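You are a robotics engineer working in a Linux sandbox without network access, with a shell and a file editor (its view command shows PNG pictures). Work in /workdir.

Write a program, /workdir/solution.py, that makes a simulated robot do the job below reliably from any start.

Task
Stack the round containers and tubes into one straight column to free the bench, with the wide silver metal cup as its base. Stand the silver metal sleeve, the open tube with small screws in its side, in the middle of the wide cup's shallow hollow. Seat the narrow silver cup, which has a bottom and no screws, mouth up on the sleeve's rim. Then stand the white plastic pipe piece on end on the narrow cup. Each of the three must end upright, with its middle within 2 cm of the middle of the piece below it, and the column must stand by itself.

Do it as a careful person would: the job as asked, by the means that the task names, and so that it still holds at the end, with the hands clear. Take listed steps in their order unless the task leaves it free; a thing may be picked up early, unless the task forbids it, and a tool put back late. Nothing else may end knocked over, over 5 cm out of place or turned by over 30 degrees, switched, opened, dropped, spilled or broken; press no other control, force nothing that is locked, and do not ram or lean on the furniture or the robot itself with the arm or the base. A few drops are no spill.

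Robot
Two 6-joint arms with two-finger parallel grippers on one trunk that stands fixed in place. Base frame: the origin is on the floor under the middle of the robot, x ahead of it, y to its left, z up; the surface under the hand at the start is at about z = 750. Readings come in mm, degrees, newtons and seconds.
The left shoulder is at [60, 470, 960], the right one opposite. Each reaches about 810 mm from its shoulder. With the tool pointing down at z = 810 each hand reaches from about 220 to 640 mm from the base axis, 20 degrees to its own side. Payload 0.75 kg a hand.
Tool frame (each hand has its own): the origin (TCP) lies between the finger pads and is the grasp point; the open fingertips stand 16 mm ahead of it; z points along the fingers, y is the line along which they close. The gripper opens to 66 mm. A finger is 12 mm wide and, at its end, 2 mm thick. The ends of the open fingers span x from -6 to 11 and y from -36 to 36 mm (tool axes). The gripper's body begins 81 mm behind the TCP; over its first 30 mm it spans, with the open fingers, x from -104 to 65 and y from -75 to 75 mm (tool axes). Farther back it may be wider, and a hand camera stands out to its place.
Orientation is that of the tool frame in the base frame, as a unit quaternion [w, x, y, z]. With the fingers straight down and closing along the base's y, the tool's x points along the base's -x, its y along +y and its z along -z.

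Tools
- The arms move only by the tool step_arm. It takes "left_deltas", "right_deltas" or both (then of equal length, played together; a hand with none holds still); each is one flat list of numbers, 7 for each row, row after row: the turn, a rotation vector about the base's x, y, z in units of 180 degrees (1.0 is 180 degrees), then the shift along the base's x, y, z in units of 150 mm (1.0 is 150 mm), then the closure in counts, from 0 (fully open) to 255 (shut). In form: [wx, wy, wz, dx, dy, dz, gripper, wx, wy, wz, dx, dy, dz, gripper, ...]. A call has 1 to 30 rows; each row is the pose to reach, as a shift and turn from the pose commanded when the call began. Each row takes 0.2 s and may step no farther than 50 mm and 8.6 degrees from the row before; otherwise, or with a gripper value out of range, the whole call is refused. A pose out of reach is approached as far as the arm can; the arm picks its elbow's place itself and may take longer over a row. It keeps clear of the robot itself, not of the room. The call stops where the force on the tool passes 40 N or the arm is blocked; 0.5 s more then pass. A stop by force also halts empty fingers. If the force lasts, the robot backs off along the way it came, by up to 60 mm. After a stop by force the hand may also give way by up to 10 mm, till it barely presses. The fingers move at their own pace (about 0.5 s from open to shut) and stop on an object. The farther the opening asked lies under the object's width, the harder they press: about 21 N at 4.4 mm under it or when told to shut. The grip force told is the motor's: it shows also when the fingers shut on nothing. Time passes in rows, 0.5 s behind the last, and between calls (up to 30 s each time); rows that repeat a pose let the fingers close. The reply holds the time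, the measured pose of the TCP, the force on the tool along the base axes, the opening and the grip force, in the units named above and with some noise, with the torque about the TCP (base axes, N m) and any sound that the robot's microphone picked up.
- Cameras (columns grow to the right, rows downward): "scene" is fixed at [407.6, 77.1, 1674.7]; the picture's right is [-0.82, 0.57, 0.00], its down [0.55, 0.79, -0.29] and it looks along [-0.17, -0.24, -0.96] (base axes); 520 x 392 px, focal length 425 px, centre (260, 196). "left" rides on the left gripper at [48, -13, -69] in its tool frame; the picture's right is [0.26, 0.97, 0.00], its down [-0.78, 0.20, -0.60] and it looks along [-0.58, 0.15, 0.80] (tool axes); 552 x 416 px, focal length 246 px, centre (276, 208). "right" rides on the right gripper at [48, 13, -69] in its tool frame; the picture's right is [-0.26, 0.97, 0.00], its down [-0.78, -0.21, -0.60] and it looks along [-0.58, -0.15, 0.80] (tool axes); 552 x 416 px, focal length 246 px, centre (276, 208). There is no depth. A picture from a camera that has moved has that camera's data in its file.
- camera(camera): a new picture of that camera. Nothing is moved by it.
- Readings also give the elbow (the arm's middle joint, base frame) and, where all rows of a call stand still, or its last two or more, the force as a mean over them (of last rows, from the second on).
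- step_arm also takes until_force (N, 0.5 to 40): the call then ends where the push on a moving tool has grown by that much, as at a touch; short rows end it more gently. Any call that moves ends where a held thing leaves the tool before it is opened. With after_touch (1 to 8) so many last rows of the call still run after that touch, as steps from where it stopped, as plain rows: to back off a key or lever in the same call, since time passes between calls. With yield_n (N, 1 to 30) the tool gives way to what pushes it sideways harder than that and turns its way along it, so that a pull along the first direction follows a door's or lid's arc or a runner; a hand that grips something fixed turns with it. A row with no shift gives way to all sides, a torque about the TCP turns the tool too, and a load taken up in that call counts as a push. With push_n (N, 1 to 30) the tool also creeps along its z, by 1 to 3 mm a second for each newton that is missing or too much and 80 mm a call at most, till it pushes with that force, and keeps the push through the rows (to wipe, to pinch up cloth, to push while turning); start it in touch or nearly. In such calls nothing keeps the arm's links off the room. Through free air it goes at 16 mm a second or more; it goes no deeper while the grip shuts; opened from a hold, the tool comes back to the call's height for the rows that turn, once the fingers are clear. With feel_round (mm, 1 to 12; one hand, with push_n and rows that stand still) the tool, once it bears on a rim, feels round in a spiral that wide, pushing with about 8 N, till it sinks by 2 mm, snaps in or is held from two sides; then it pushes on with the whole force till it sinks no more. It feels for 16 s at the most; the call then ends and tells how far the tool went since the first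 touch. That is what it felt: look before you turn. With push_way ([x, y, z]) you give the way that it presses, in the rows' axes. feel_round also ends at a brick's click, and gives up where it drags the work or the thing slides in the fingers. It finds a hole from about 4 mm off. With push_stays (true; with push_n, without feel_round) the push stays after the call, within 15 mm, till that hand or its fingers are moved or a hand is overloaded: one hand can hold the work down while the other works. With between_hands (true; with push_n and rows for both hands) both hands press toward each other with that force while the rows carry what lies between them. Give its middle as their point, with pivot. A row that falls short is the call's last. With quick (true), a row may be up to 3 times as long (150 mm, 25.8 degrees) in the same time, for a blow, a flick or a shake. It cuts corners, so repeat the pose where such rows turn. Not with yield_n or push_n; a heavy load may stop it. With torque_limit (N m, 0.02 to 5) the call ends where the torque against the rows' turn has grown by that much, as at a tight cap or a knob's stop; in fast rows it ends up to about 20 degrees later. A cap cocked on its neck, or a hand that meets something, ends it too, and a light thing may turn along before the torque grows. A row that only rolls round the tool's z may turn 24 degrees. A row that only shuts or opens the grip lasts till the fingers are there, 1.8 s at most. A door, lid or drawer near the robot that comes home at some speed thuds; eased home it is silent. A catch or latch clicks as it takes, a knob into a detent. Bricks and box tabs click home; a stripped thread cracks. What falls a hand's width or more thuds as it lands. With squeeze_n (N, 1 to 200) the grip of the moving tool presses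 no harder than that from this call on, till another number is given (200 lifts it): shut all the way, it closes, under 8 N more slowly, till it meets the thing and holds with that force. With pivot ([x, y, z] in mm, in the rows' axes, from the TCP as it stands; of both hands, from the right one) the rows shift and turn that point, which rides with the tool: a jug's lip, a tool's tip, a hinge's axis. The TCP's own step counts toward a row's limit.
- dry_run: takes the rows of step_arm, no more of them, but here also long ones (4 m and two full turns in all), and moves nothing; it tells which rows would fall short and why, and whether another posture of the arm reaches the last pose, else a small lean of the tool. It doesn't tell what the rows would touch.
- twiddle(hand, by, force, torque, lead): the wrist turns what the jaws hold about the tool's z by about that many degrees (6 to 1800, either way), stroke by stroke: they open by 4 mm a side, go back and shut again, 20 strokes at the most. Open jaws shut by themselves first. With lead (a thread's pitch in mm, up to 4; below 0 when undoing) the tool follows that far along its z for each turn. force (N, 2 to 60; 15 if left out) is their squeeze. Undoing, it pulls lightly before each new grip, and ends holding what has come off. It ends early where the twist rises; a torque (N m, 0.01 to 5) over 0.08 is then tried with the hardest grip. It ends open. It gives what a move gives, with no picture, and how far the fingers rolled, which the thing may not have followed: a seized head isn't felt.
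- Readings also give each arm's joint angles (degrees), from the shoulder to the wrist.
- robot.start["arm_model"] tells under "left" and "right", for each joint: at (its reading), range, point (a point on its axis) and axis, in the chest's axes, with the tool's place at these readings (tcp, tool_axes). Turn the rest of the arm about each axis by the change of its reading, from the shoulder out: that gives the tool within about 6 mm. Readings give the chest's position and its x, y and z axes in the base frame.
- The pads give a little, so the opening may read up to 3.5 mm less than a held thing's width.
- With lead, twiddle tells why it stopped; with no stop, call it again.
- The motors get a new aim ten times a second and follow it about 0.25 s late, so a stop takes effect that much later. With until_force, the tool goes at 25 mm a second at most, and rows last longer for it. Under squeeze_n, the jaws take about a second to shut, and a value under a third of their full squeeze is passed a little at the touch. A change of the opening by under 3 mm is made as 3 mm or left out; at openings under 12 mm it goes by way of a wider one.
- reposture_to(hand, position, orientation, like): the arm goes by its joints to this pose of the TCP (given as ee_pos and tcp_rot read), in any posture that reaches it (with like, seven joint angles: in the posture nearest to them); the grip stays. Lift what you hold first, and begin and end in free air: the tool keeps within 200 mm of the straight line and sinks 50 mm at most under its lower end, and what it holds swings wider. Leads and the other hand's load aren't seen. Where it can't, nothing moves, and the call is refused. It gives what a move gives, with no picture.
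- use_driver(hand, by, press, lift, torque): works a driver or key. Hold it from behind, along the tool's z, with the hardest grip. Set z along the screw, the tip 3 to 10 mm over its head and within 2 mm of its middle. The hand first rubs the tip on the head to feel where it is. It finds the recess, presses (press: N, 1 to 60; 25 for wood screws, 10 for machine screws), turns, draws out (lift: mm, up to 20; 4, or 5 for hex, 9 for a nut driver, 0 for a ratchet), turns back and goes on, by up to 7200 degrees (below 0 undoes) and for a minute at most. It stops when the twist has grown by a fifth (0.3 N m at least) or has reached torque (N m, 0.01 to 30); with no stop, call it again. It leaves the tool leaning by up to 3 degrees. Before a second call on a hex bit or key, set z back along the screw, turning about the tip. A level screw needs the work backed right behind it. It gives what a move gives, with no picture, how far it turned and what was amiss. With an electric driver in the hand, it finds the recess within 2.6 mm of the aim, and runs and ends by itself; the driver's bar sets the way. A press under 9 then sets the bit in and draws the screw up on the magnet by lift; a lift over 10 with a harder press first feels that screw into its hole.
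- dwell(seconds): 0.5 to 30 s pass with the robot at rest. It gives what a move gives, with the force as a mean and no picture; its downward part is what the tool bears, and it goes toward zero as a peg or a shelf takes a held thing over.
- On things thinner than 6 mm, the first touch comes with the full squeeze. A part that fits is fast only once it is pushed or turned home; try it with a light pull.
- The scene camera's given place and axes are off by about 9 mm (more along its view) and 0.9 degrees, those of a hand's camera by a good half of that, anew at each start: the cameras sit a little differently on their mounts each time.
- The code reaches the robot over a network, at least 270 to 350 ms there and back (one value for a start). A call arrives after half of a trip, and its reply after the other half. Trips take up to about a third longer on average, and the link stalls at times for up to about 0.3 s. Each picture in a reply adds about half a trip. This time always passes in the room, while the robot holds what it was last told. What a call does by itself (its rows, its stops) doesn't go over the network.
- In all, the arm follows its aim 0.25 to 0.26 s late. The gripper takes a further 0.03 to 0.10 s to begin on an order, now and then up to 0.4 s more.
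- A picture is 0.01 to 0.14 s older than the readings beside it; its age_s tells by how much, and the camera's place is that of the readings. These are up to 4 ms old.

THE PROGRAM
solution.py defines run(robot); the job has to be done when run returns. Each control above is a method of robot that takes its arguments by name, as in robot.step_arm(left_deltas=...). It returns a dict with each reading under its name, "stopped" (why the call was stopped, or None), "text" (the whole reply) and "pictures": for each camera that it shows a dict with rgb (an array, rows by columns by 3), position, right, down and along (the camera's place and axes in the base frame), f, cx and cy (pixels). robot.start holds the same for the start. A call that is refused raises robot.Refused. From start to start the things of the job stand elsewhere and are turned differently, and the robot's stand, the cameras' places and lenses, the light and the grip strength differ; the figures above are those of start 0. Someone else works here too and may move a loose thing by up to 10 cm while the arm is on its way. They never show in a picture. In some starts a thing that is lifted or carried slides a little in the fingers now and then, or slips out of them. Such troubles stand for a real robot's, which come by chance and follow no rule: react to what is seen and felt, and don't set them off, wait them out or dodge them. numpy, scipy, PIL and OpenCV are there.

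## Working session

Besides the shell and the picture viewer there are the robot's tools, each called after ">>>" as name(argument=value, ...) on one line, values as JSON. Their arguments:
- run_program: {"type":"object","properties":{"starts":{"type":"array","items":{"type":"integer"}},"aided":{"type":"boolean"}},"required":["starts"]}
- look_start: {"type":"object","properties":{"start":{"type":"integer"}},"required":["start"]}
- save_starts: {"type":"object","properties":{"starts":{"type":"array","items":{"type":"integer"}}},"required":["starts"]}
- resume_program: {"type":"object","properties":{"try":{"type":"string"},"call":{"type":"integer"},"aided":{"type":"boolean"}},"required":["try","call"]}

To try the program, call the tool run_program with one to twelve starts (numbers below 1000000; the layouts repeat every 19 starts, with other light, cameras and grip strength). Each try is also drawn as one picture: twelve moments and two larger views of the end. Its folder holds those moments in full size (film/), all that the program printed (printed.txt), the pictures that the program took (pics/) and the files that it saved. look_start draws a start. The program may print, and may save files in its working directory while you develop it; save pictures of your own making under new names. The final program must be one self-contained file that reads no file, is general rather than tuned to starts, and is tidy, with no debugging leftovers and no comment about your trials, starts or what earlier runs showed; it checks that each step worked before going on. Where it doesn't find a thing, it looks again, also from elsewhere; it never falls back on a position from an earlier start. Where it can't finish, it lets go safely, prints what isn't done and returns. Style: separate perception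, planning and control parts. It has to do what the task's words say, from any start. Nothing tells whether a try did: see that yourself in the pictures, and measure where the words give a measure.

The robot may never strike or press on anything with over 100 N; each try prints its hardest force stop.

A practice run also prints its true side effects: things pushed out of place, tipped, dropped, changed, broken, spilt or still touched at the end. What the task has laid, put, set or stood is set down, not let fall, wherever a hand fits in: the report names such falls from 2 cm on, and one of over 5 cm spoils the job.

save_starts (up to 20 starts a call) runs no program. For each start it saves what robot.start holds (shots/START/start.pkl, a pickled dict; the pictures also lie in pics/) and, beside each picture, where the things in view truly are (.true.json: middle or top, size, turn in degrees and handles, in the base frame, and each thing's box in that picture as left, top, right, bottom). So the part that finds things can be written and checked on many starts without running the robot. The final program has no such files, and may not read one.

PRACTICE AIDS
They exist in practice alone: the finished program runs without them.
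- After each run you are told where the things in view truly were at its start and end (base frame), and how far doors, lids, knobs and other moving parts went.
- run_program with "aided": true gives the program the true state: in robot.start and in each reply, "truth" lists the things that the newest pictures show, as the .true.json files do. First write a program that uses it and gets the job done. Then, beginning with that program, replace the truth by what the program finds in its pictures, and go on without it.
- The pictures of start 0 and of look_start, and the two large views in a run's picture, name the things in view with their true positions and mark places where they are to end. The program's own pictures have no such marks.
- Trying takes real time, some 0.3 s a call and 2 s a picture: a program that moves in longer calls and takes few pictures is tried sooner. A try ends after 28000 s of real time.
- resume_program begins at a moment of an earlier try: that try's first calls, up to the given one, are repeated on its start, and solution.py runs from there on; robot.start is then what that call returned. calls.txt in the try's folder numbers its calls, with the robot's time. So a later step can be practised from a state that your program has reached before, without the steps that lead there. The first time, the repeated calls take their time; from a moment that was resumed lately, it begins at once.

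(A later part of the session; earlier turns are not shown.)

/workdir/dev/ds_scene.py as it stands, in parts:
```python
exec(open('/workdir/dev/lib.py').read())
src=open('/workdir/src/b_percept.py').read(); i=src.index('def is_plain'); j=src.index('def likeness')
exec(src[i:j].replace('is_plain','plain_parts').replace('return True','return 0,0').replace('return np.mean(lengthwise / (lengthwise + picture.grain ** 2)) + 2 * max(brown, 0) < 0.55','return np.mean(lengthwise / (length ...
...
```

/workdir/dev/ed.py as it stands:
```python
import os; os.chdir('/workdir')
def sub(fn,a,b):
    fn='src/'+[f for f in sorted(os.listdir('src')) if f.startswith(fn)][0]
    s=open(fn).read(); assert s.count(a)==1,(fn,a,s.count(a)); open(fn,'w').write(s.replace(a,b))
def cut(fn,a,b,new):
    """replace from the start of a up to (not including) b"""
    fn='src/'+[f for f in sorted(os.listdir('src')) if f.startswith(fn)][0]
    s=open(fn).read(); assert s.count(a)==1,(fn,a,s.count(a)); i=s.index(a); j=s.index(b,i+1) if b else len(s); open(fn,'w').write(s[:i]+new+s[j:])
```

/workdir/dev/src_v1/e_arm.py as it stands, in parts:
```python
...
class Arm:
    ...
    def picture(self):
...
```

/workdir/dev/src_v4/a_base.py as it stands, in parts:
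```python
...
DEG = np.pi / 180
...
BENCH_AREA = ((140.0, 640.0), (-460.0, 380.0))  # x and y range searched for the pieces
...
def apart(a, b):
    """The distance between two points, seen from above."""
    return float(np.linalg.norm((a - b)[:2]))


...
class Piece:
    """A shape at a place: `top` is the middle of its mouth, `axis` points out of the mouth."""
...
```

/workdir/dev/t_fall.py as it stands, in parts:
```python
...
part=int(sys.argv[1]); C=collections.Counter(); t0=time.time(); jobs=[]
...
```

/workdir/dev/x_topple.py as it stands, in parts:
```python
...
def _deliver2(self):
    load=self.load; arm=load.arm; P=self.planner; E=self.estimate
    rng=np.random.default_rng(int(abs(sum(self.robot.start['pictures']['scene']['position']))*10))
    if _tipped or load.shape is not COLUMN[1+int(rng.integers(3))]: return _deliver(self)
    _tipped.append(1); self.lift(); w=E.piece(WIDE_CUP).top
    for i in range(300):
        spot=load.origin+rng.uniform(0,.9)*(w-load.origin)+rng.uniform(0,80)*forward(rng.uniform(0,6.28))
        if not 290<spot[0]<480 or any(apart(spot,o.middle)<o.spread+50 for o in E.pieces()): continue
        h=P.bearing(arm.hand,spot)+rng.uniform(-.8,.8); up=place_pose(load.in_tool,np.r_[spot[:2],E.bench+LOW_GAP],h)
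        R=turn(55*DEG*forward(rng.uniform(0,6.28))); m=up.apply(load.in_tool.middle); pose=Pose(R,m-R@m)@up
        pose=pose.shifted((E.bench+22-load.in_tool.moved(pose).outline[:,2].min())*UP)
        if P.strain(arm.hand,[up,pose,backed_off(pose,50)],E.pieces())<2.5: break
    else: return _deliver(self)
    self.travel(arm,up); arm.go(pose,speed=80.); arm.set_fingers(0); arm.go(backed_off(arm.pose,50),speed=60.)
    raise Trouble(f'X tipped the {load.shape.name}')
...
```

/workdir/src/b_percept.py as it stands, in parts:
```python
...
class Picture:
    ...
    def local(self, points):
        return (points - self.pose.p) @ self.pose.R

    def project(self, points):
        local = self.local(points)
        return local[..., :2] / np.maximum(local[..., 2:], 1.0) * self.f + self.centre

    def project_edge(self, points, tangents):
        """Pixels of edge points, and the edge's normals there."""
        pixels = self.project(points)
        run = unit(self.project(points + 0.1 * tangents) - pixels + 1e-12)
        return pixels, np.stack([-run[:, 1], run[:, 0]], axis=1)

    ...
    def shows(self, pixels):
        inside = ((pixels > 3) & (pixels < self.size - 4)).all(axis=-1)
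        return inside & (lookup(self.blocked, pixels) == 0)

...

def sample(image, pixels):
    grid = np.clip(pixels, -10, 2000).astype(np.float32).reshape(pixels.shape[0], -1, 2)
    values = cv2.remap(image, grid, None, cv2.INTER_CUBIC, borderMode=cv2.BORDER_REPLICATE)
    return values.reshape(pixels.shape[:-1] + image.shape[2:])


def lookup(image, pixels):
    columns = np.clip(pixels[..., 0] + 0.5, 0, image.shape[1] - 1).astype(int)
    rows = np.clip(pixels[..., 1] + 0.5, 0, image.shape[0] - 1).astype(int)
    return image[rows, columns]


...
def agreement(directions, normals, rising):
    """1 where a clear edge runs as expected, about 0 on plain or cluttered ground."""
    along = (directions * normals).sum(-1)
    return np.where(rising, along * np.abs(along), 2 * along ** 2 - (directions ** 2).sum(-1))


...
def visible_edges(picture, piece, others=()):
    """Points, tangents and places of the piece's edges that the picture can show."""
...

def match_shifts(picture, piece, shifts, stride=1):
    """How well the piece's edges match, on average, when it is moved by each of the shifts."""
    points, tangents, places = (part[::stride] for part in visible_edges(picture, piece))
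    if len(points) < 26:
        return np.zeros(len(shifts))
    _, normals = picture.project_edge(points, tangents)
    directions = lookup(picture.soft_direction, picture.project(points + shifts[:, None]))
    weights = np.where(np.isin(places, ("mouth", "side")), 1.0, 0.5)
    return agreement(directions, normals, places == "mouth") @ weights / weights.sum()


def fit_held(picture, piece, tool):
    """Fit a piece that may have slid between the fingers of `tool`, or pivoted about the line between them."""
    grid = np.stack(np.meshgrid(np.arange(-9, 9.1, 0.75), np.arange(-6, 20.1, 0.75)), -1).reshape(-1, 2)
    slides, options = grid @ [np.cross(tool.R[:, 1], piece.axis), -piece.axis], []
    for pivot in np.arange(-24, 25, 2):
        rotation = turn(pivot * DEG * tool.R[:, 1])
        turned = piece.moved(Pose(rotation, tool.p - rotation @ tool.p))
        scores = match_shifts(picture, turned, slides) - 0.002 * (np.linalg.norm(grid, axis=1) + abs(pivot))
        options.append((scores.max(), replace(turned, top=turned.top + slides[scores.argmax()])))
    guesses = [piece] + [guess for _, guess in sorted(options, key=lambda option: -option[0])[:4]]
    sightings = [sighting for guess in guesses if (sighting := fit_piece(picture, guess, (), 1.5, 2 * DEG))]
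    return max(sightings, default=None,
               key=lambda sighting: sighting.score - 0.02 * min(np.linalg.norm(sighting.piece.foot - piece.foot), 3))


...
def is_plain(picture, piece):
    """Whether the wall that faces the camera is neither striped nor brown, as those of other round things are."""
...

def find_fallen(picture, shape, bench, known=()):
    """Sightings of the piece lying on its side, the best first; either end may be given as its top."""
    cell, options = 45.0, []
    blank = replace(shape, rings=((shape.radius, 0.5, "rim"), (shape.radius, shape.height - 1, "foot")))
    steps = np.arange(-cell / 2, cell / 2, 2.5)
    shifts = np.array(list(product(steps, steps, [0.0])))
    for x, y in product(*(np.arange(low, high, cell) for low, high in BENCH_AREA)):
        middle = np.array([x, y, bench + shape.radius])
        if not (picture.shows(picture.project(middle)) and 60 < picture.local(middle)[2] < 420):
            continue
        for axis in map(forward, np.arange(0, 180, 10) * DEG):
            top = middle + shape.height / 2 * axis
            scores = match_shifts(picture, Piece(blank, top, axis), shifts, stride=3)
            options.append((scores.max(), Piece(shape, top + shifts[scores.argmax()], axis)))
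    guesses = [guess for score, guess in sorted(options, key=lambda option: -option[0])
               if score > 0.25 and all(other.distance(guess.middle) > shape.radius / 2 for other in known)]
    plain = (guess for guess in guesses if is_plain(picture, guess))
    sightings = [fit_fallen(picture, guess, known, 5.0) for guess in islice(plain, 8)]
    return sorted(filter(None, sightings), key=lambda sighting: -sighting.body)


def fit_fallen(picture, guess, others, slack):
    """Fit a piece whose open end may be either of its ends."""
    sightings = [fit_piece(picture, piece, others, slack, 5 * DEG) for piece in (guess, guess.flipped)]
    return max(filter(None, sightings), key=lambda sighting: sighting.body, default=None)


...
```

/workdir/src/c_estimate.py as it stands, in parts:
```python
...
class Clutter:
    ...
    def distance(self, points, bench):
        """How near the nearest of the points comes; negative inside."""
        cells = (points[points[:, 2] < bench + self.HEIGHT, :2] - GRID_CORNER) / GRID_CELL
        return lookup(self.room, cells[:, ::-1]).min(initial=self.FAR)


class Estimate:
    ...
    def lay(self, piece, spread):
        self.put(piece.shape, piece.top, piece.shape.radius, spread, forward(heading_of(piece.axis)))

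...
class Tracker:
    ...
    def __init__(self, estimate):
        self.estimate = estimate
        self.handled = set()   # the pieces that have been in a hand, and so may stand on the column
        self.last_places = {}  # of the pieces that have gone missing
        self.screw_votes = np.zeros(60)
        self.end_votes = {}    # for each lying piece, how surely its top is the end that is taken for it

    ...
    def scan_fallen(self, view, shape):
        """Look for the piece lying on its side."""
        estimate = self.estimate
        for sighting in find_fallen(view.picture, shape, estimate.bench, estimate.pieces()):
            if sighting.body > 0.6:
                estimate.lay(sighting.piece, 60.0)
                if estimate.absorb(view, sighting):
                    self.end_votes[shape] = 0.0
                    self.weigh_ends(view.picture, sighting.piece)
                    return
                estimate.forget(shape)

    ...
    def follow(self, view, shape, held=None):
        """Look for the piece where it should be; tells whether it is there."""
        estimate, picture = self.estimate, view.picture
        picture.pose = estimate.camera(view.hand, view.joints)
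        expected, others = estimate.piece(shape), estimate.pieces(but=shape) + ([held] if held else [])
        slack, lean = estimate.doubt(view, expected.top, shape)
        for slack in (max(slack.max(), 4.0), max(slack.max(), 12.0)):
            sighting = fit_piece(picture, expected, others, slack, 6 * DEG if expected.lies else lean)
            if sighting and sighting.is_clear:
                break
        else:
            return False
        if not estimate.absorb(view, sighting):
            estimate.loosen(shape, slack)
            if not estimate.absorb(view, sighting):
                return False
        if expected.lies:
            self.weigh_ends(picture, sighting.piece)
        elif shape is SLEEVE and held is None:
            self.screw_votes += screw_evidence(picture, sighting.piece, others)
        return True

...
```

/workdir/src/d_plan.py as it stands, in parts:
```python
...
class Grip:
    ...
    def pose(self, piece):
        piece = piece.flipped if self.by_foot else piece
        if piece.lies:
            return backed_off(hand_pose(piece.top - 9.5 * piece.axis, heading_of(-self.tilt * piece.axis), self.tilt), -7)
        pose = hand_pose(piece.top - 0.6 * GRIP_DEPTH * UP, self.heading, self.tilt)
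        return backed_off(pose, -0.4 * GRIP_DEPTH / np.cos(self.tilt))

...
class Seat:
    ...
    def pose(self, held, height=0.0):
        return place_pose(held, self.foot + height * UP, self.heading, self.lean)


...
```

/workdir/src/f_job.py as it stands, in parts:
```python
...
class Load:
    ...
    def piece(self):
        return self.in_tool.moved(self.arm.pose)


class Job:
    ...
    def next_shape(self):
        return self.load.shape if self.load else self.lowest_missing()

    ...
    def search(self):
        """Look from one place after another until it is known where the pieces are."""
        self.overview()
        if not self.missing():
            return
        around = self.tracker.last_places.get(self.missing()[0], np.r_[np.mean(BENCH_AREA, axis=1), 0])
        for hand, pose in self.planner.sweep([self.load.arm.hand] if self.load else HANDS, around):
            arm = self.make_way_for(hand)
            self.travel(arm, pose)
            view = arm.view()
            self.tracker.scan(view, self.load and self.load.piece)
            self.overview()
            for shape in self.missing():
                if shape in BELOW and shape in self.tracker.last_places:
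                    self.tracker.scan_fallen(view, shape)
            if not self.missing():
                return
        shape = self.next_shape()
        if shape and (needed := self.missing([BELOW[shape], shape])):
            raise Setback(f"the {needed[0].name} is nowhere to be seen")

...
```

```bash
cd /workdir && export OMP_NUM_THREADS=1 OPENBLAS_NUM_THREADS=1 && cat > /tmp/e.py <<'EOF'
exec(open('/workdir/dev/ed.py').read())
cut('b','def match_shifts(','def fit_held','''def match_shifts(picture, piece, shifts):
    """How well the piece's edges match, on average, when it is moved by each of the shifts."""
    points, tangents, places = visible_edges(picture, piece)
    if len(points) < 26:
        return np.zeros(len(shifts))
    _, normals = picture.project_edge(points, tangents)
    directions = lookup(picture.soft_direction, picture.project(points + shifts[:, None]))
    weights = np.where(np.isin(places, ("mouth", "side")), 1.0, 0.5)
    return agreement(directions, normals, places == "mouth") @ weights / weights.sum()


''')
cut('b','def find_fallen(','def fit_fallen','''def match_outline(picture, piece, shifts):
    """How well both ends and both sides of the piece match for each shift; one good edge alone counts little."""
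    shape = replace(piece.shape, rings=((piece.shape.radius, 0.5, "rim"), (piece.shape.radius, piece.shape.height - 1, "foot")))
    points, tangents, places = (part[::2] for part in visible_edges(picture, replace(piece, shape=shape)))
    left = (points - piece.top) @ np.cross(piece.axis, picture.pose.p - piece.top) > 0
    parts = np.array([places == "rim", places == "foot", (places == "side") & left, (places == "side") & ~left])
    parts = parts[parts.sum(axis=1) > 3]
    if len(parts) < 3:
        return np.zeros(len(shifts))
    _, normals = picture.project_edge(points, tangents)
    matches = agreement(lookup(picture.soft_direction, picture.project(points + shifts[:, None])), normals, False)
    scores = np.maximum(matches @ parts.T / parts.sum(axis=1), 0)
    return np.sqrt(scores).mean(axis=1) ** 2 * len(parts) / 4


def find_fallen(picture, shape, bench, known=()):
    """Sightings of the piece lying on its side, the best first; either end may be given as its top."""
    cell, options, guesses = 45.0, [], []
    steps = np.arange(-cell / 2, cell / 2, 2.5)
    shifts = np.array(list(product(steps, steps, [0.0])))
    for x, y in product(*(np.arange(low, high, cell) for low, high in BENCH_AREA)):
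        middle = np.array([x, y, bench + shape.radius])
        if not (picture.shows(picture.project(middle)) and 60 < picture.local(middle)[2] < 420):
            continue
        for axis in map(forward, np.arange(0, 180, 10) * DEG):
            top = middle + shape.height / 2 * axis
            scores = match_outline(picture, Piece(shape, top, axis), shifts)
            options.append((scores.max(), Piece(shape, top + shifts[scores.argmax()], axis)))
    for score, guess in sorted(options, key=lambda option: -option[0]):
        free = all(other.distance(guess.middle) > shape.radius / 2 for other in known)
        fresh = sum(apart(guess.middle, other.middle) < shape.radius for other in guesses) < 3
        if score > 0.15 and len(guesses) < 10 and free and fresh and is_plain(picture, guess):
            guesses.append(guess)
    sightings = [fit_fallen(picture, guess, known, 6.0) for guess in guesses]
    return sorted((sighting for sighting in sightings if sighting and sighting.body > 0.45), key=lambda sighting: -sighting.body)


''')
EOF
python /tmp/e.py; sed -i 's/^    C\[.n.\]+=1/    C["n"]+=1\n    for s in S[:2]: print("   ","good" if any(s is g for g in good) else "bad ",tag,"%.2f %.2f"%(s.body,match_outline(p,s.piece,np.zeros((1,3)))[0]),is_plain(p,s.piece))/' dev/t_fall.py; (python dev/t_fall.py 0 > /tmp/s0.txt &  python dev/t_fall.py 1 > /tmp/s1.txt; wait); cat /tmp/s0.txt /tmp/s1.txt | sort | uniq
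```

```text
    bad  s/020_start1 204 sleeve 0.46 0.00 True
    bad  s/020_start8 43 sleeve 0.49 0.25 True
    bad  s/020_start8 53 sleeve 0.56 0.39 True
    bad  s/020_start8 57 sleeve 0.45 0.00 True
    bad  s/020_start8 97 sleeve 0.51 0.39 True
    bad  s/023_start0 67 narrow cup 0.55 0.48 True
    bad  s/023_start0 67 narrow cup 0.56 0.46 True
    bad  s/023_start0 70 narrow cup 0.53 0.30 True
    bad  s/023_start4 143 pipe piece 0.52 0.36 True
    bad  s/023_start4 143 pipe piece 0.54 0.27 True
    bad  s/023_start4 146 pipe piece 0.52 0.34 True
    bad  s/023_start7 120 sleeve 0.55 0.23 True
    bad  s/023_start7 150 sleeve 0.55 0.31 True
    bad  s/023_start7 150 sleeve 0.73 0.24 True
    bad  s/023_start7 180 sleeve 0.53 0.29 True
    bad  s/023_start7 41 sleeve 0.50 0.00 True
    bad  s/023_start7 41 sleeve 0.50 0.34 True
    bad  s/023_start7 84 sleeve 0.47 0.42 True
    bad  s/023_start7 84 sleeve 0.55 0.31 True
    good s/020_start1 102 sleeve 0.69 0.54 True
    good s/020_start1 105 sleeve 0.74 0.52 True
    good s/020_start1 108 sleeve 0.74 0.61 True
    good s/020_start1 108 sleeve 0.75 0.62 True
    good s/020_start1 117 sleeve 0.72 0.56 True
    good s/020_start1 162 sleeve 0.56 0.37 True
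    good s/020_start1 162 sleeve 0.58 0.58 True
    good s/020_start1 43 sleeve 0.66 0.51 True
    good s/020_start1 43 sleeve 0.68 0.54 True
    good s/020_start1 71 sleeve 0.70 0.54 True
    good s/020_start1 71 sleeve 0.71 0.51 True
    good s/020_start8 28 sleeve 0.77 0.38 True
    good s/020_start8 49 sleeve 0.51 0.00 True
    good s/020_start8 57 sleeve 0.63 0.57 True
    good s/021_start1 32 sleeve 0.84 0.75 True
    good s/021_start1 32 sleeve 0.85 0.76 True
    good s/023_start4 146 pipe piece 0.73 0.77 True
    good s/023_start7 32 sleeve 0.62 0.42 True
    good s/023_start7 38 sleeve 0.45 0.29 True
    good s/023_start7 54 sleeve 0.56 0.61 True
    good s/023_start7 54 sleeve 0.57 0.60 True
Counter({'n': 19, ('visible', True): 4, 'false': 3, ('visible', False): 1}) 2.5 s each
Counter({'n': 20, ('visible', True): 6, 'false': 1}) 2.7 s each
FALSE s/020_start8 53 sleeve [294.97 275.31 780.68] 0.56
FALSE s/023_start0 67 narrow cup [303.83  58.24 780.27] 0.56
FALSE s/023_start7 150 sleeve [365.84 299.41 779.7 ] 0.73
FALSE s/023_start7 84 sleeve [391.92 329.17 779.73] 0.55
MISS s/023_start7 38 sleeve [ 201. -234.  774.] 355 ['0.45'] []
```

```bash
cd /workdir && cat > /tmp/e.py <<'EOF'
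exec(open('/workdir/dev/ed.py').read())
sub('b','''    sightings = [fit_fallen(picture, guess, known, 6.0) for guess in guesses]
    return sorted((sighting for sighting in sightings if sighting and sighting.body > 0.45), key=lambda sighting: -sighting.body)
''','''    options = [((sighting.body + match_outline(picture, sighting.piece, np.zeros((1, 3)))[0]) / 2, sighting)
               for guess in guesses if (sighting := fit_fallen(picture, guess, known, 6.0))]
    return [sighting for merit, sighting in best_first(options) if merit > 0.53]
''')
s=open('src/b_percept.py').read()
s=s.replace('sorted(options, key=lambda option: -option[0])','best_first(options)')
s=s.replace('''def sample(image, pixels):''','''def best_first(options):
    return sorted(options, key=lambda option: -option[0])


def sample(image, pixels):''')
open('src/b_percept.py','w').write(s)
sub('d','sorted(options, key=lambda option: -option[0])','best_first(options)')
sub('c','''        self.screw_votes = np.zeros(60)
''','''        self.unconfirmed = []  # places where a piece seemed to lie, but no second look has found it
        self.screw_votes = np.zeros(60)
''')
sub('c','''            if sighting.body > 0.6:
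                estimate.lay(sighting.piece, 60.0)
''','''            if all(apart(sighting.piece.middle, place) > 20 for place in self.unconfirmed):
                self.unconfirmed.append(sighting.piece.middle)
                estimate.lay(sighting.piece, 60.0)
''')
sub('c','''        if expected.lies:
            self.weigh_ends''','''        if expected.lies:
            self.unconfirmed.clear()
            self.weigh_ends''')
sub('f','''                return
        shape = self.next_shape()
''','''                return
        self.tracker.unconfirmed.clear()
        shape = self.next_shape()
''')
EOF
python /tmp/e.py; sed -i 's/R=turn(55\*DEG/R=turn(rng.uniform(65,85)*DEG/; s/if not 290<spot\[0\]<480/if not 320<spot[0]<480/; s/range(300)/range(900)/' dev/x_topple.py; dev/build.sh dev dev/x_topple.py
```

```text
2069 solution.py
```

>>> run_program(starts=[11,12,13,14,15,16,18,19], aided=true)

```text
start 11: the program ran to its end; ended at 247 s after 139 calls; force stops 0; side effects: none; picture: runs/024_start11/film.png
truly, at the start (base frame, mm): metal sleeve middle [482.0, -231.0, 781.0], turned -79.0 degrees; wide metal cup middle [490.0, -73.0, 783.0], turned -1.0 degrees; narrow metal cup middle [408.0, 69.0, 776.0], turned 38.0 degrees; pipe offcut middle [372.0, -114.0, 787.0], turned 63.0 degrees; front set screw middle [447.0, -238.0, 790.0], turned to 0.0 degrees (shut 0.0, open 360.0); trimmed brush middle [636.0, -234.0, 869.0], turned 21.0 degrees; trimmed brush middle [635.0, -235.0, 835.0], turned -16.0 degrees; rough brush middle [646.0, -419.0, 911.0], turned 60.0 degrees; trimmed brush middle [636.0, -237.0, 801.0], turned -53.0 degrees; rough brush middle [644.0, -420.0, 865.0], turned 10.0 degrees; trimmed brush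 middle [635.0, -238.0, 767.0], turned -90.0 degrees; rough brush middle [642.0, -421.0, 819.0], turned -40.0 degrees; rough brush middle [639.0, -422.0, 773.0], turned -90.0 degrees; packing strip middle [749.0, -171.0, 758.0], turned -90.0 degrees
truly, at the end (base frame, mm): metal sleeve middle [491.0, -72.0, 817.0], turned -68.0 degrees; wide metal cup middle [490.0, -73.0, 783.0], turned -1.0 degrees; narrow metal cup middle [492.0, -71.0, 874.0], turned 21.0 degrees; pipe offcut middle [493.0, -71.0, 891.0], turned 90.0 degrees; rough brush middle [646.0, -419.0, 911.0], turned 60.0 degrees; rough brush middle [644.0, -420.0, 865.0], turned 10.0 degrees; front set screw middle [458.0, -85.0, 826.0], turned to 0.0 degrees (shut 0.0, open 360.0); cardboard sheet middle [570.0, 373.0, 752.0], turned -90.0 degrees
truly, parts that move: front set screw turns from 0 (shut) to 360 (open) degrees: 0 at the start, 0 to 0 on the way, 0 at the end; rear set screw turns from 0 (shut) to 360 (open) degrees: 0 at the start, 0 to 0 on the way, 0 at the end; clamp screw turns from 0 (shut) to 180 (open) degrees: 180 at the start, 180 to 180 on the way, 180 at the end
Looking again: the right arm was stopped (stopped in row 6 (right hand): the held thing left the tool; the commanded pose is now t
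[128] TRUTH moved narrow metal cup [490.0, -73.0, 874.0] [486.0, -74.0, 874.0] tilt 0
The sleeve stands 1 mm from the middle of the wide cup.
The narrow cup stands 0 mm from the middle of the sleeve.
The pipe piece stands 2 mm from the middle of the narrow cup.
calls 139 clock 247.3 cpu 28

start 12: the program ran to its end; ended at 412 s after 211 calls; force stops 0; side effects: none; picture: runs/024_start12/film.png
truly, at the start (base frame, mm): metal sleeve middle [348.0, -179.0, 781.0], turned -148.0 degrees; wide metal cup middle [336.0, -17.0, 783.0], turned -21.0 degrees; narrow metal cup middle [473.0, 26.0, 776.0], turned 113.0 degrees; pipe offcut middle [358.0, 108.0, 787.0], turned 143.0 degrees; front set screw middle [329.0, -149.0, 790.0], turned to 0.0 degrees (shut 0.0, open 360.0); trimmed brush middle [586.0, -134.0, 869.0], turned 21.0 degrees; trimmed brush middle [585.0, -135.0, 835.0], turned -16.0 degrees; rough brush middle [596.0, -319.0, 911.0], turned 60.0 degrees; trimmed brush middle [586.0, -137.0, 801.0], turned -53.0 degrees; rough brush middle [594.0, -320.0, 865.0], turned 10.0 degrees
truly, at the end (base frame, mm): metal sleeve middle [340.0, -15.0, 817.0], turned -73.0 degrees; wide metal cup middle [336.0, -17.0, 783.0], turned -21.0 degrees; narrow metal cup middle [339.0, -18.0, 874.0], turned 108.0 degrees; pipe offcut middle [339.0, -18.0, 891.0], turned 145.0 degrees; rough brush middle [596.0, -319.0, 911.0], turned 60.0 degrees; rough brush middle [594.0, -320.0, 865.0], turned 10.0 degrees; cardboard sheet middle [520.0, 473.0, 752.0], turned -90.0 degrees; rough brush middle [592.0, -321.0, 819.0], turned -40.0 degrees; front set screw middle [306.0, -26.0, 826.0], turned to 0.0 degrees (shut 0.0, open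 360.0)
truly, parts that move: front set screw turns from 0 (shut) to 360 (open) degrees: 0 at the start, 0 to 0 on the way, 0 at the end; rear set screw turns from 0 (shut) to 360 (open) degrees: 0 at the start, 0 to 0 on the way, 0 at the end; clamp screw turns from 0 (shut) to 180 (open) degrees: 180 at the start, 180 to 180 on the way, 180 at the end
Looking again: X tipped the sleeve.
[66] TRUTH moved metal sleeve [397.0, -145.0, 777.0] [396.0, -141.0, 778.0] tilt 90
[67] TRUTH moved metal sleeve [396.0, -141.0, 778.0] [397.0, -145.0, 778.0] tilt 90
The sleeve stands 4 mm from the middle of the wide cup.
The narrow cup stands 2 mm from the middle of the sleeve.
The pipe piece stands 1 mm from the middle of the narrow cup.
calls 211 clock 411.4 cpu 52

start 13: the program ran to its end; ended at 280 s after 146 calls; force stops 0; side effects: none; picture: runs/024_start13/film.png
truly, at the start (base frame, mm): metal sleeve middle [289.0, -230.0, 781.0], turned 145.0 degrees; wide metal cup middle [382.0, -120.0, 783.0], turned -169.0 degrees; narrow metal cup middle [312.0, 108.0, 776.0], turned -137.0 degrees; pipe offcut middle [351.0, 6.0, 787.0], turned 13.0 degrees; front set screw middle [309.0, -201.0, 790.0], turned to 0.0 degrees (shut 0.0, open 360.0); trimmed brush middle [586.0, -234.0, 869.0], turned 21.0 degrees; rough brush middle [596.0, -419.0, 911.0], turned 60.0 degrees; trimmed brush middle [585.0, -235.0, 835.0], turned -16.0 degrees; rough brush middle [594.0, -420.0, 865.0], turned 10.0 degrees; trimmed brush middle [586.0, -237.0, 801.0], turned -53.0 degrees; rough brush middle [592.0, -421.0, 819.0], turned -40.0 degrees; trimmed brush middle [585.0, -238.0, 767.0], turned -90.0 degrees; rough brush middle [589.0, -422.0, 773.0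], turned -90.0 degrees; packing strip middle [699.0, -171.0, 758.0], turned -90.0 degrees
truly, at the end (base frame, mm): metal sleeve middle [381.0, -119.0, 817.0], turned 84.0 degrees; wide metal cup middle [382.0, -120.0, 783.0], turned -169.0 degrees; narrow metal cup middle [382.0, -121.0, 874.0], turned -122.0 degrees; pipe offcut middle [382.0, -121.0, 891.0], turned 32.0 degrees; rough brush middle [596.0, -419.0, 911.0], turned 60.0 degrees; rear set screw middle [346.0, -116.0, 826.0], turned to 0.0 degrees (shut 0.0, open 360.0); rough brush middle [594.0, -420.0, 865.0], turned 10.0 degrees; cardboard sheet middle [520.0, 373.0, 752.0], turned -90.0 degrees; rough brush middle [592.0, -421.0, 819.0], turned -40.0 degrees; trimmed brush middle [586.0, -234.0, 869.0], turned 21.0 degrees; trimmed brush middle [585.0, -235.0, 835.0], turned -16.0 degrees; rough brush middle [589.0, -422.0, 773.0], turned -90.0 degrees
truly, parts that move: front set screw turns from 0 (shut) to 360 (open) degrees: 0 at the start, 0 to 0 on the way, 0 at the end; rear set screw turns from 0 (shut) to 360 (open) degrees: 0 at the start, 0 to 0 on the way, 0 at the end; clamp screw turns from 0 (shut) to 180 (open) degrees: 180 at the start, 180 to 180 on the way, 180 at the end
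Looking again: X tipped the sleeve.
[63] TRUTH moved narrow metal cup [312.0, 108.0, 776.0] [389.0, 94.0, 776.0] tilt 0
Looking again: the narrow cup is not where it was.
[136] TRUTH moved narrow metal cup [382.0, -122.0, 874.0] [378.0, -125.0, 874.0] tilt 0
The sleeve stands 0 mm from the middle of the wide cup.
The narrow cup stands 2 mm from the middle of the sleeve.
The pipe piece stands 1 mm from the middle of the narrow cup.
calls 146 clock 279.9 cpu 32

start 14: the program ran to its end; ended at 336 s after 170 calls; force stops 0; side effects: none; picture: runs/024_start14/film.png
truly, at the start (base frame, mm): metal sleeve middle [502.0, -215.0, 781.0], turned 14.0 degrees; wide metal cup middle [340.0, -55.0, 783.0], turned 98.0 degrees; narrow metal cup middle [419.0, 174.0, 776.0], turned -160.0 degrees; pipe offcut middle [433.0, 86.0, 787.0], turned -175.0 degrees; trimmed brush middle [636.0, -184.0, 869.0], turned 21.0 degrees; rough brush middle [646.0, -369.0, 911.0], turned 60.0 degrees; trimmed brush middle [635.0, -185.0, 835.0], turned -16.0 degrees; rough brush middle [644.0, -370.0, 865.0], turned 10.0 degrees; trimmed brush middle [636.0, -187.0, 801.0], turned -53.0 degrees; rough brush middle [642.0, -371.0, 819.0], turned -40.0 degrees; trimmed brush middle [635.0, -188.0, 767.0], turned -90.0 degrees; rough brush middle [639.0, -372.0, 773.0], turned -90.0 degrees
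truly, at the end (base frame, mm): metal sleeve middle [340.0, -56.0, 817.0], turned 0.0 degrees; wide metal cup middle [340.0, -55.0, 783.0], turned 98.0 degrees; narrow metal cup middle [341.0, -56.0, 874.0], turned 167.0 degrees; pipe offcut middle [341.0, -57.0, 891.0], turned 61.0 degrees; rough brush middle [646.0, -369.0, 911.0], turned 60.0 degrees; cardboard sheet middle [570.0, 423.0, 752.0], turned -90.0 degrees; rough brush middle [644.0, -370.0, 865.0], turned 10.0 degrees
truly, parts that move: rear set screw turns from 0 (shut) to 360 (open) degrees: 0 at the start, 0 to 0 on the way, 0 at the end; front set screw turns from 0 (shut) to 360 (open) degrees: 0 at the start, 0 to 0 on the way, 0 at the end
Looking again: X tipped the pipe piece.
The sleeve stands 1 mm from the middle of the wide cup.
The narrow cup stands 1 mm from the middle of the sleeve.
The pipe piece stands 0 mm from the middle of the narrow cup.
calls 170 clock 335.4 cpu 42

start 15: the program ran to its end; ended at 554 s after 260 calls; force stops 0; side effects: sleeve tipped; picture: runs/024_start15/film.png
truly, at the start (base frame, mm): metal sleeve middle [290.0, -211.0, 781.0], turned 167.0 degrees; wide metal cup middle [447.0, -95.0, 783.0], turned -23.0 degrees; narrow metal cup middle [473.0, 75.0, 776.0], turned -61.0 degrees; pipe offcut middle [324.0, 55.0, 787.0], turned 128.0 degrees; front set screw middle [298.0, -177.0, 790.0], turned to 0.0 degrees (shut 0.0, open 360.0); trimmed brush middle [586.0, -184.0, 869.0], turned 21.0 degrees; trimmed brush middle [585.0, -185.0, 835.0], turned -16.0 degrees; trimmed brush middle [586.0, -187.0, 801.0], turned -53.0 degrees; rough brush middle [596.0, -369.0, 911.0], turned 60.0 degrees; rough brush middle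 [594.0, -370.0, 865.0], turned 10.0 degrees; trimmed brush middle [585.0, -188.0, 767.0], turned -90.0 degrees; rough brush middle [592.0, -371.0, 819.0], turned -40.0 degrees; rough brush middle [589.0, -372.0, 773.0], turned -90.0 degrees
truly, at the end (base frame, mm): metal sleeve middle [292.0, -119.0, 778.0], turned 66.0 degrees; wide metal cup middle [447.0, -95.0, 783.0], turned -23.0 degrees; narrow metal cup middle [473.0, 75.0, 776.0], turned -61.0 degrees; pipe offcut middle [324.0, 55.0, 787.0], turned 128.0 degrees; rough brush middle [596.0, -369.0, 911.0], turned 60.0 degrees; rear set screw middle [269.0, -147.0, 772.0], turned to 0.0 degrees (shut 0.0, open 360.0); rough brush middle [594.0, -370.0, 865.0], turned 10.0 degrees; cardboard sheet middle [520.0, 423.0, 752.0], turned -90.0 degrees; rough brush middle [592.0, -371.0, 819.0], turned -40.0 degrees; front set screw middle [298.0, -84.0, 784.0], turned to 0.0 degrees (shut 0.0, open 360.0); trimmed brush middle [586.0, -184.0, 869.0], turned 21.0 degrees; rough brush middle [589.0, -372.0, 773.0], turned -90.0 degrees
truly, parts that move: front set screw turns from 0 (shut) to 360 (open) degrees: 0 at the start, 0 to 0 on the way, 0 at the end; rear set screw turns from 0 (shut) to 360 (open) degrees: 0 at the start, 0 to 0 on the way, 0 at the end; clamp screw turns from 0 (shut) to 180 (open) degrees: 180 at the start, 180 to 180 on the way, 180 at the end
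Looking again: X tipped the sleeve.
Looking again: the sleeve is not where it was.
Looking again: the sleeve is not where it was.
Looking again: the sleeve is not where it was.
Looking again: the sleeve is not where it was.
Looking again: the sleeve is not where it was.
Looking again: the sleeve is not where it was.
Looking again: the sleeve is not where it was.
Looking again: the sleeve is not where it was.
Looking again: the sleeve is not where it was.
Looking again: the sleeve is not where it was.
Looking again: the sleeve is not where it was.
Looking again: the sleeve is not where it was.
Looking again: the sleeve is not where it was.
Looking again: the sleeve is not where it was.
Looking again: the sleeve is not where it was.
Looking again: the sleeve is not where it was.
Looking again: the sleeve is not where it was.
Looking again: the sleeve is not where it was.
Looking again: the sleeve is not where it was.
Looking again: the sleeve is not where it was.
Looking again: the sleeve is not where it was.
Looking again: the sleeve is not where it was.
Looking again: the sleeve is not where it was.
Looking again: the sleeve is not where it was.
Looking again: the sleeve is not where it was.
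Looking again: the sleeve is not where it was.
Looking again: the sleeve is not where it was.
Looking again: the sleeve is not where it was.
Looking again: the sleeve is not where it was.
Not done: the sleeve does not stand in the middle of the wide cup.
Not done: the narrow cup does not stand in the middle of the sleeve.
Not done: the pipe piece does not stand in the middle of the narrow cup.
calls 260 clock 553.9 cpu 145

start 16: the program ran to its end; ended at 377 s after 210 calls; force stops 0; side effects: none; picture: runs/024_start16/film.png
truly, at the start (base frame, mm): metal sleeve middle [384.0, -198.0, 781.0], turned -6.0 degrees; wide metal cup middle [456.0, -99.0, 783.0], turned 169.0 degrees; narrow metal cup middle [394.0, 191.0, 776.0], turned -54.0 degrees; pipe offcut middle [294.0, 212.0, 787.0], turned 28.0 degrees; trimmed brush middle [586.0, -134.0, 869.0], turned 21.0 degrees; trimmed brush middle [585.0, -135.0, 835.0], turned -16.0 degrees; trimmed brush middle [586.0, -137.0, 801.0], turned -53.0 degrees; trimmed brush middle [585.0, -138.0, 767.0], turned -90.0 degrees; rough brush middle [596.0, -319.0, 911.0], turned 60.0 degrees; cardboard sheet middle [520.0, 473.0, 752.0], turned -90.0 degrees; small spanner middle [649.0, 318.0, 752.0], turned -89.0 degrees; rough brush middle [594.0, -320.0, 865.0], turned 10.0 degrees
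truly, at the end (base frame, mm): metal sleeve middle [455.0, -100.0, 817.0], turned -29.0 degrees; wide metal cup middle [456.0, -99.0, 783.0], turned 169.0 degrees; narrow metal cup middle [457.0, -99.0, 874.0], turned -98.0 degrees; pipe offcut middle [458.0, -98.0, 891.0], turned -25.0 degrees; rough brush middle [596.0, -319.0, 911.0], turned 60.0 degrees; front set screw middle [438.0, -130.0, 826.0], turned to 0.0 degrees (shut 0.0, open 360.0); rough brush middle [594.0, -320.0, 865.0], turned 10.0 degrees; cardboard sheet middle [520.0, 473.0, 752.0], turned -90.0 degrees; rough brush middle [592.0, -321.0, 819.0], turned -40.0 degrees
truly, parts that move: front set screw turns from 0 (shut) to 360 (open) degrees: 0 at the start, 0 to 0 on the way, 0 at the end; rear set screw turns from 0 (shut) to 360 (open) degrees: 0 at the start, 0 to 0 on the way, 0 at the end; clamp screw turns from 0 (shut) to 180 (open) degrees: 180 at the start, 180 to 180 on the way, 180 at the end
Looking again: X tipped the sleeve.
[200] TRUTH moved narrow metal cup [456.0, -99.0, 874.0] [452.0, -101.0, 874.0] tilt 0
The sleeve stands 1 mm from the middle of the wide cup.
The narrow cup stands 2 mm from the middle of the sleeve.
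The pipe piece stands 1 mm from the middle of the narrow cup.
calls 210 clock 377.3 cpu 39

start 18: the program ran to its end; ended at 200 s after 107 calls; force stops 0; side effects: none; picture: runs/024_start18/film.png
truly, at the start (base frame, mm): metal sleeve middle [301.0, -143.0, 781.0], turned -40.0 degrees; wide metal cup middle [300.0, -28.0, 783.0], turned -57.0 degrees; narrow metal cup middle [303.0, 207.0, 776.0], turned -65.0 degrees; pipe offcut middle [346.0, 116.0, 787.0], turned -34.0 degrees; rear set screw middle [324.0, -116.0, 790.0], turned to 0.0 degrees (shut 0.0, open 360.0); trimmed brush middle [536.0, -134.0, 869.0], turned 21.0 degrees; trimmed brush middle [535.0, -135.0, 835.0], turned -16.0 degrees; trimmed brush middle [536.0, -137.0, 801.0], turned -53.0 degrees; rough brush middle [546.0, -319.0, 911.0], turned 60.0 degrees; trimmed brush middle [535.0, -138.0, 767.0], turned -90.0 degrees; rough brush middle [542.0, -321.0, 819.0], turned -40.0 degrees; small spanner middle [599.0, 318.0, 752.0], turned -89.0 degrees; foam box lid middle [714.0, 137.0, 851.0], turned -92.0 degrees; rough brush middle [539.0, -322.0, 773.0], turned -90.0 degrees; cardboard sheet middle [470.0, 473.0, 752.0], turned -90.0 degrees; packing strip middle [649.0, -71.0, 758.0], turned -90.0 degrees
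truly, at the end (base frame, mm): metal sleeve middle [300.0, -27.0, 817.0], turned -28.0 degrees; wide metal cup middle [300.0, -28.0, 783.0], turned -57.0 degrees; narrow metal cup middle [304.0, -28.0, 874.0], turned -120.0 degrees; pipe offcut middle [303.0, -28.0, 891.0], turned -55.0 degrees; rough brush middle [546.0, -319.0, 911.0], turned 60.0 degrees; rough brush middle [544.0, -320.0, 865.0], turned 10.0 degrees; cardboard sheet middle [470.0, 473.0, 752.0], turned -90.0 degrees; rough brush middle [542.0, -321.0, 819.0], turned -40.0 degrees; front set screw middle [283.0, -58.0, 826.0], turned to 0.0 degrees (shut 0.0, open 360.0); rough brush middle [539.0, -322.0, 773.0], turned -90.0 degrees; fibre wad middle [493.0, -563.0, 754.0]; trimmed brush middle [536.0, -134.0, 869.0], turned 21.0 degrees; clamp screw middle [672.0, -287.0, 1052.0], turned to 180.0 degrees (shut 0.0, open 180.0); fibre wad middle [531.0, -522.0, 755.0]
truly, parts that move: rear set screw turns from 0 (shut) to 360 (open) degrees: 0 at the start, 0 to 0 on the way, 0 at the end; front set screw turns from 0 (shut) to 360 (open) degrees: 0 at the start, 0 to 0 on the way, 0 at the end; clamp screw turns from 0 (shut) to 180 (open) degrees: 180 at the start, 180 to 180 on the way, 180 at the end
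The sleeve stands 1 mm from the middle of the wide cup.
The narrow cup stands 2 mm from the middle of the sleeve.
The pipe piece stands 1 mm from the middle of the narrow cup.
calls 107 clock 199.4 cpu 20

start 19: the program ran to its end; ended at 361 s after 192 calls; force stops 0; side effects: none; picture: runs/024_start19/film.png
truly, at the start (base frame, mm): metal sleeve middle [354.0, -311.0, 781.0], turned -118.0 degrees; wide metal cup middle [314.0, -79.0, 783.0], turned -104.0 degrees; narrow metal cup middle [372.0, 149.0, 776.0], turned -161.0 degrees; pipe offcut middle [434.0, -2.0, 787.0], turned -21.0 degrees; front set screw middle [323.0, -294.0, 790.0], turned to 0.0 degrees (shut 0.0, open 360.0); trimmed brush middle [586.0, -184.0, 869.0], turned 21.0 degrees; rough brush middle [596.0, -369.0, 911.0], turned 60.0 degrees; trimmed brush middle [585.0, -185.0, 835.0], turned -16.0 degrees; rough brush middle [594.0, -370.0, 865.0], turned 10.0 degrees; trimmed brush middle [586.0, -187.0, 801.0], turned -53.0 degrees; rough brush middle [592.0, -371.0, 819.0], turned -40.0 degrees; trimmed brush middle [585.0, -188.0, 767.0], turned -90.0 degrees; small spanner middle [650.0, 268.0, 752.0], turned -89.0 degrees; rough brush middle [589.0, -372.0, 773.0], turned -90.0 degrees; foam box lid middle [764.0, 87.0, 851.0], turned -92.0 degrees; cardboard sheet middle [520.0, 423.0, 752.0], turned -90.0 degrees
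truly, at the end (base frame, mm): metal sleeve middle [312.0, -79.0, 817.0], turned -80.0 degrees; wide metal cup middle [314.0, -79.0, 783.0], turned -104.0 degrees; narrow metal cup middle [313.0, -80.0, 874.0], turned 160.0 degrees; pipe offcut middle [313.0, -81.0, 891.0], turned -122.0 degrees; rough brush middle [596.0, -369.0, 911.0], turned 60.0 degrees; front set screw middle [277.0, -85.0, 826.0], turned to 0.0 degrees (shut 0.0, open 360.0); rough brush middle [594.0, -370.0, 865.0], turned 10.0 degrees; cardboard sheet middle [520.0, 423.0, 752.0], turned -90.0 degrees; rough brush middle [592.0, -371.0, 819.0], turned -40.0 degrees; trimmed brush middle [586.0, -184.0, 869.0], turned 21.0 degrees; rough brush middle [589.0, -372.0, 773.0], turned -90.0 degrees
truly, parts that move: front set screw turns from 0 (shut) to 360 (open) degrees: 0 at the start, 0 to 0 on the way, 0 at the end; rear set screw turns from 0 (shut) to 360 (open) degrees: 0 at the start, 0 to 0 on the way, 0 at the end
Looking again: X tipped the pipe piece.
Looking again: a finger came down on the pipe piece.
[144] TRUTH moved pipe offcut [407.0, -15.0, 791.0] [409.0, -17.0, 787.0] tilt 0
The sleeve stands 2 mm from the middle of the wide cup.
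The narrow cup stands 2 mm from the middle of the sleeve.
The pipe piece stands 0 mm from the middle of the narrow cup.
calls 192 clock 361.0 cpu 35
```

```bash
cd /workdir && grep -vE "settle" runs/024_start15/log.txt | awk '/X tipped/{f=1} f' | head -24 | cut -c1-170; echo; grep -vE "settle|absorb|slack 1.5" runs/024_start19/log.txt | awk '/X tipped/{f=1} f' | grep -vE "fit" | head -24 | cut -c1-170
```

```text
Looking again: X tipped the sleeve.
   [27] identify pipe piece d=438 [322.06  52.62 822.26] [ 0. -0.  1.] m0.87 b0.68 seen1.00 ('off', array([-1.96, -2.34, -2.24]))
   [27] identify wide cup d=393 [443.38 -99.25 813.61] [ 0. -0.  1.] m0.93 b0.72 seen0.68 ('off', array([-3.72, -4.09, -2.39]))
      absorb pipe piece True [12.38 29.6  -1.86] [0.06 0.02] chi2 4.2 -> [321.81  50.48 824.16]
      absorb wide cup True [-1.68 -1.36 -1.27] [0.28 0.15] chi2 2.4 -> [445.18 -98.02 814.38]
   [28] identify sleeve d=860 [299.81  23.21 789.41] [-0.06  0.    1.  ] m1.05 b0.90 seen0.69 ('off', array([  9.62, 142.07, -19.54]))
   [30] identify wide cup d=233 [446.79 -98.87 814.85] [0. 0. 1.] m0.90 b0.79 seen1.00 ('off', array([-0.36, -3.88, -1.15]))
      absorb wide cup True [ 1.62 -0.85  0.46] [-0.03  0.26] chi2 2.0 -> [445.61 -97.82 814.41]
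   [32] identify narrow cup d=353 [474.44  73.76 800.38] [ 0.01 -0.01  1.  ] m1.03 b0.79 seen0.94 ('off', array([ 1.26, -0.9 , -1.61]))
   [32] identify pipe piece d=246 [325.03  55.65 823.19] [ 0.01 -0.    1.  ] m0.65 b0.82 seen1.00 ('off', array([ 0.79,  0.74, -1.31]))
   [32] identify wide cup d=300 [445.4  -96.29 814.59] [ 0. -0.  1.] m0.66 b0.81 seen1.00 ('off', array([-1.65, -1.27, -1.41]))
      absorb narrow cup True [ 0.16  2.17 -0.03] [0.76 0.4 ] chi2 2.6 -> [474.39  71.97 800.5 ]
      absorb pipe piece True [ 1.2   1.01 -0.56] [0.07 0.37] chi2 1.5 -> [324.87  54.27 823.51]
      absorb wide cup True [-0.29  0.35  0.02] [-0.05  0.1 ] chi2 0.3 -> [445.27 -98.02 814.57]
   [32] fit sleeve d=225 slack 42.7 top [313.21  47.72 840.  ] shift [13.39 24.51 29.43] axis [ 0.24 -0.3  57.29] m0.11 b0.35 seen1.00
   [32] fit sleeve d=225 slack 42.7 top [313.21  47.72 840.  ] shift [13.39 24.51 29.43] axis [ 0.24 -0.3  57.29] m0.11 b0.35 seen1.00
   [35] identify pipe piece d=329 [326.    53.75 822.4 ] [0. 0. 1.] m0.67 b0.82 seen1.00 ('off', array([ 1.93, -1.36, -2.1 ]))
   [35] identify wide cup d=370 [446.   -98.81 814.75] [0. 0. 1.] m0.76 b0.80 seen1.00 ('off', array([-1.03, -3.93, -1.25]))
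   [35] identify narrow cup d=426 [476.25  71.32 798.97] [-0. -0.  1.] m0.99 b0.71 seen1.00 ('off', array([ 3.29, -3.57, -3.03]))
      absorb pipe piece True [ 1.28 -0.37 -1.17] [-0.16  0.12] chi2 1.7 -> [324.76  54.27 823.55]
      absorb wide cup True [ 0.16 -0.04  0.25] [-0.13  0.08] chi2 0.2 -> [445.3  -97.89 814.57]
      absorb narrow cup True [ 1.08  0.18 -1.4 ] [ 0.33 -0.04] chi2 0.6 -> [474.36  72.02 800.58]
Looking again: the sleeve is not where it was.
   [36] identify sleeve d=863 [299.16  23.15 787.2 ] [-0.06  0.01  1.  ] m1.06 b0.90 seen0.72 ('off', array([  9.01, 141.91, -21.74]))

Looking again: X tipped the pipe piece.
   [97] find_fallen pipe piece d=352 [431.76  19.72 777.96] [ 0.58  0.82 -0.03] m0.00 b0.88 seen0.00 ('off', array([-0.83,  4.08,  4.24]))
   [97] find_fallen pipe piece d=350 [431.35  20.59 779.31] [ 0.56  0.83 -0.01] m0.00 b0.88 seen0.00 ('off', array([-0.79,  4.63,  4.79]))
   ends 0.0
   ends 0.0
   ends 0.0
left -37.0 0.0 False 4.8168475129919255 None 4.492017766836453
   ends 0.0
left -37.0 0.0 False 5.147169132432051 None 4.492017766836453
   ends 0.0
   ends 0.0
Looking again: a finger came down on the pipe piece.
   ends 0.0
   ends 0.0
left -37.0 0.0 False 5.228762097961148 None 4.492017766836453
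   ends 0.0
left -37.0 0.0 False 6.084087128206143 None 4.492017766836453
   ends 0.0
   ends 0.0
   ends 0.0
width 48.8 held [-5.51 -0.    4.96] [-0.8 -0.  -0.6]
   seat [411.36 -13.85 751.02] -84.01480723124344 0.0
   lower [ 1.4  -0.32  0.13] [-0.42 -0.1 ] [-11.3   9.6   5.6]
   [144] TRUTH moved pipe offcut [407.0, -15.0, 791.0] [409.0, -17.0, 787.0] tilt 0
```

```bash
cd /workdir; ls; ls src dev; wc -l src/*.py; cat dev/build.sh
```

```text
__pycache__
dev
pics
runs
shots
solution.py
src
start0
dev:
ba.py
build.sh
calls.py
common.py
crop.png
crop.py
det0.pkl
det30.pkl
ds_feat.pkl
ds_feat.py
ds_id.py
ds_id0.pkl
ds_id1.pkl
ds_scene.pkl
ds_scene.py
ed.py
em.py
falls.py
fing.py
harness.py
jm.py
jm2.py
jm3.py
jm4.py
jm5.py
jm6.py
left0.png
left1.png
lib.py
list.py
m.png
mont.py
ov.py
prof.py
prof2.py
prof3.py
right0.png
right1.png
scene0.png
scene1.png
slips.py
src_v1
src_v2
src_v3
src_v4
sum.py
t_c0.py
t_c1.py
t_clut.py
t_det.py
t_det2.py
t_fall.py
t_force.py
t_held.py
t_id.py
t_lay.py
t_mc.py
t_plan.py
t_right.py
t_scan.py
t_screw.py
v1.py
x_body.py
x_ease.py
x_entry.py
x_noise.py
x_pipe.py
x_pipe2.py
x_topple.py

src:
a_base.py
b_percept.py
c_estimate.py
d_plan.py
e_arm.py
f_job.py
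  196 src/a_base.py
  483 src/b_percept.py
  351 src/c_estimate.py
  377 src/d_plan.py
  153 src/e_arm.py
  389 src/f_job.py
 1949 total
#!/bin/bash
# build.sh dev [extra.py] | final
cd /workdir
if [ "$1" = final ]; then cat src/*.py | grep -v '# DEV$' > solution.py; else cat src/*.py $2 dev/harness.py > solution.py; fi
python -m py_compile solution.py && wc -l solution.py
```

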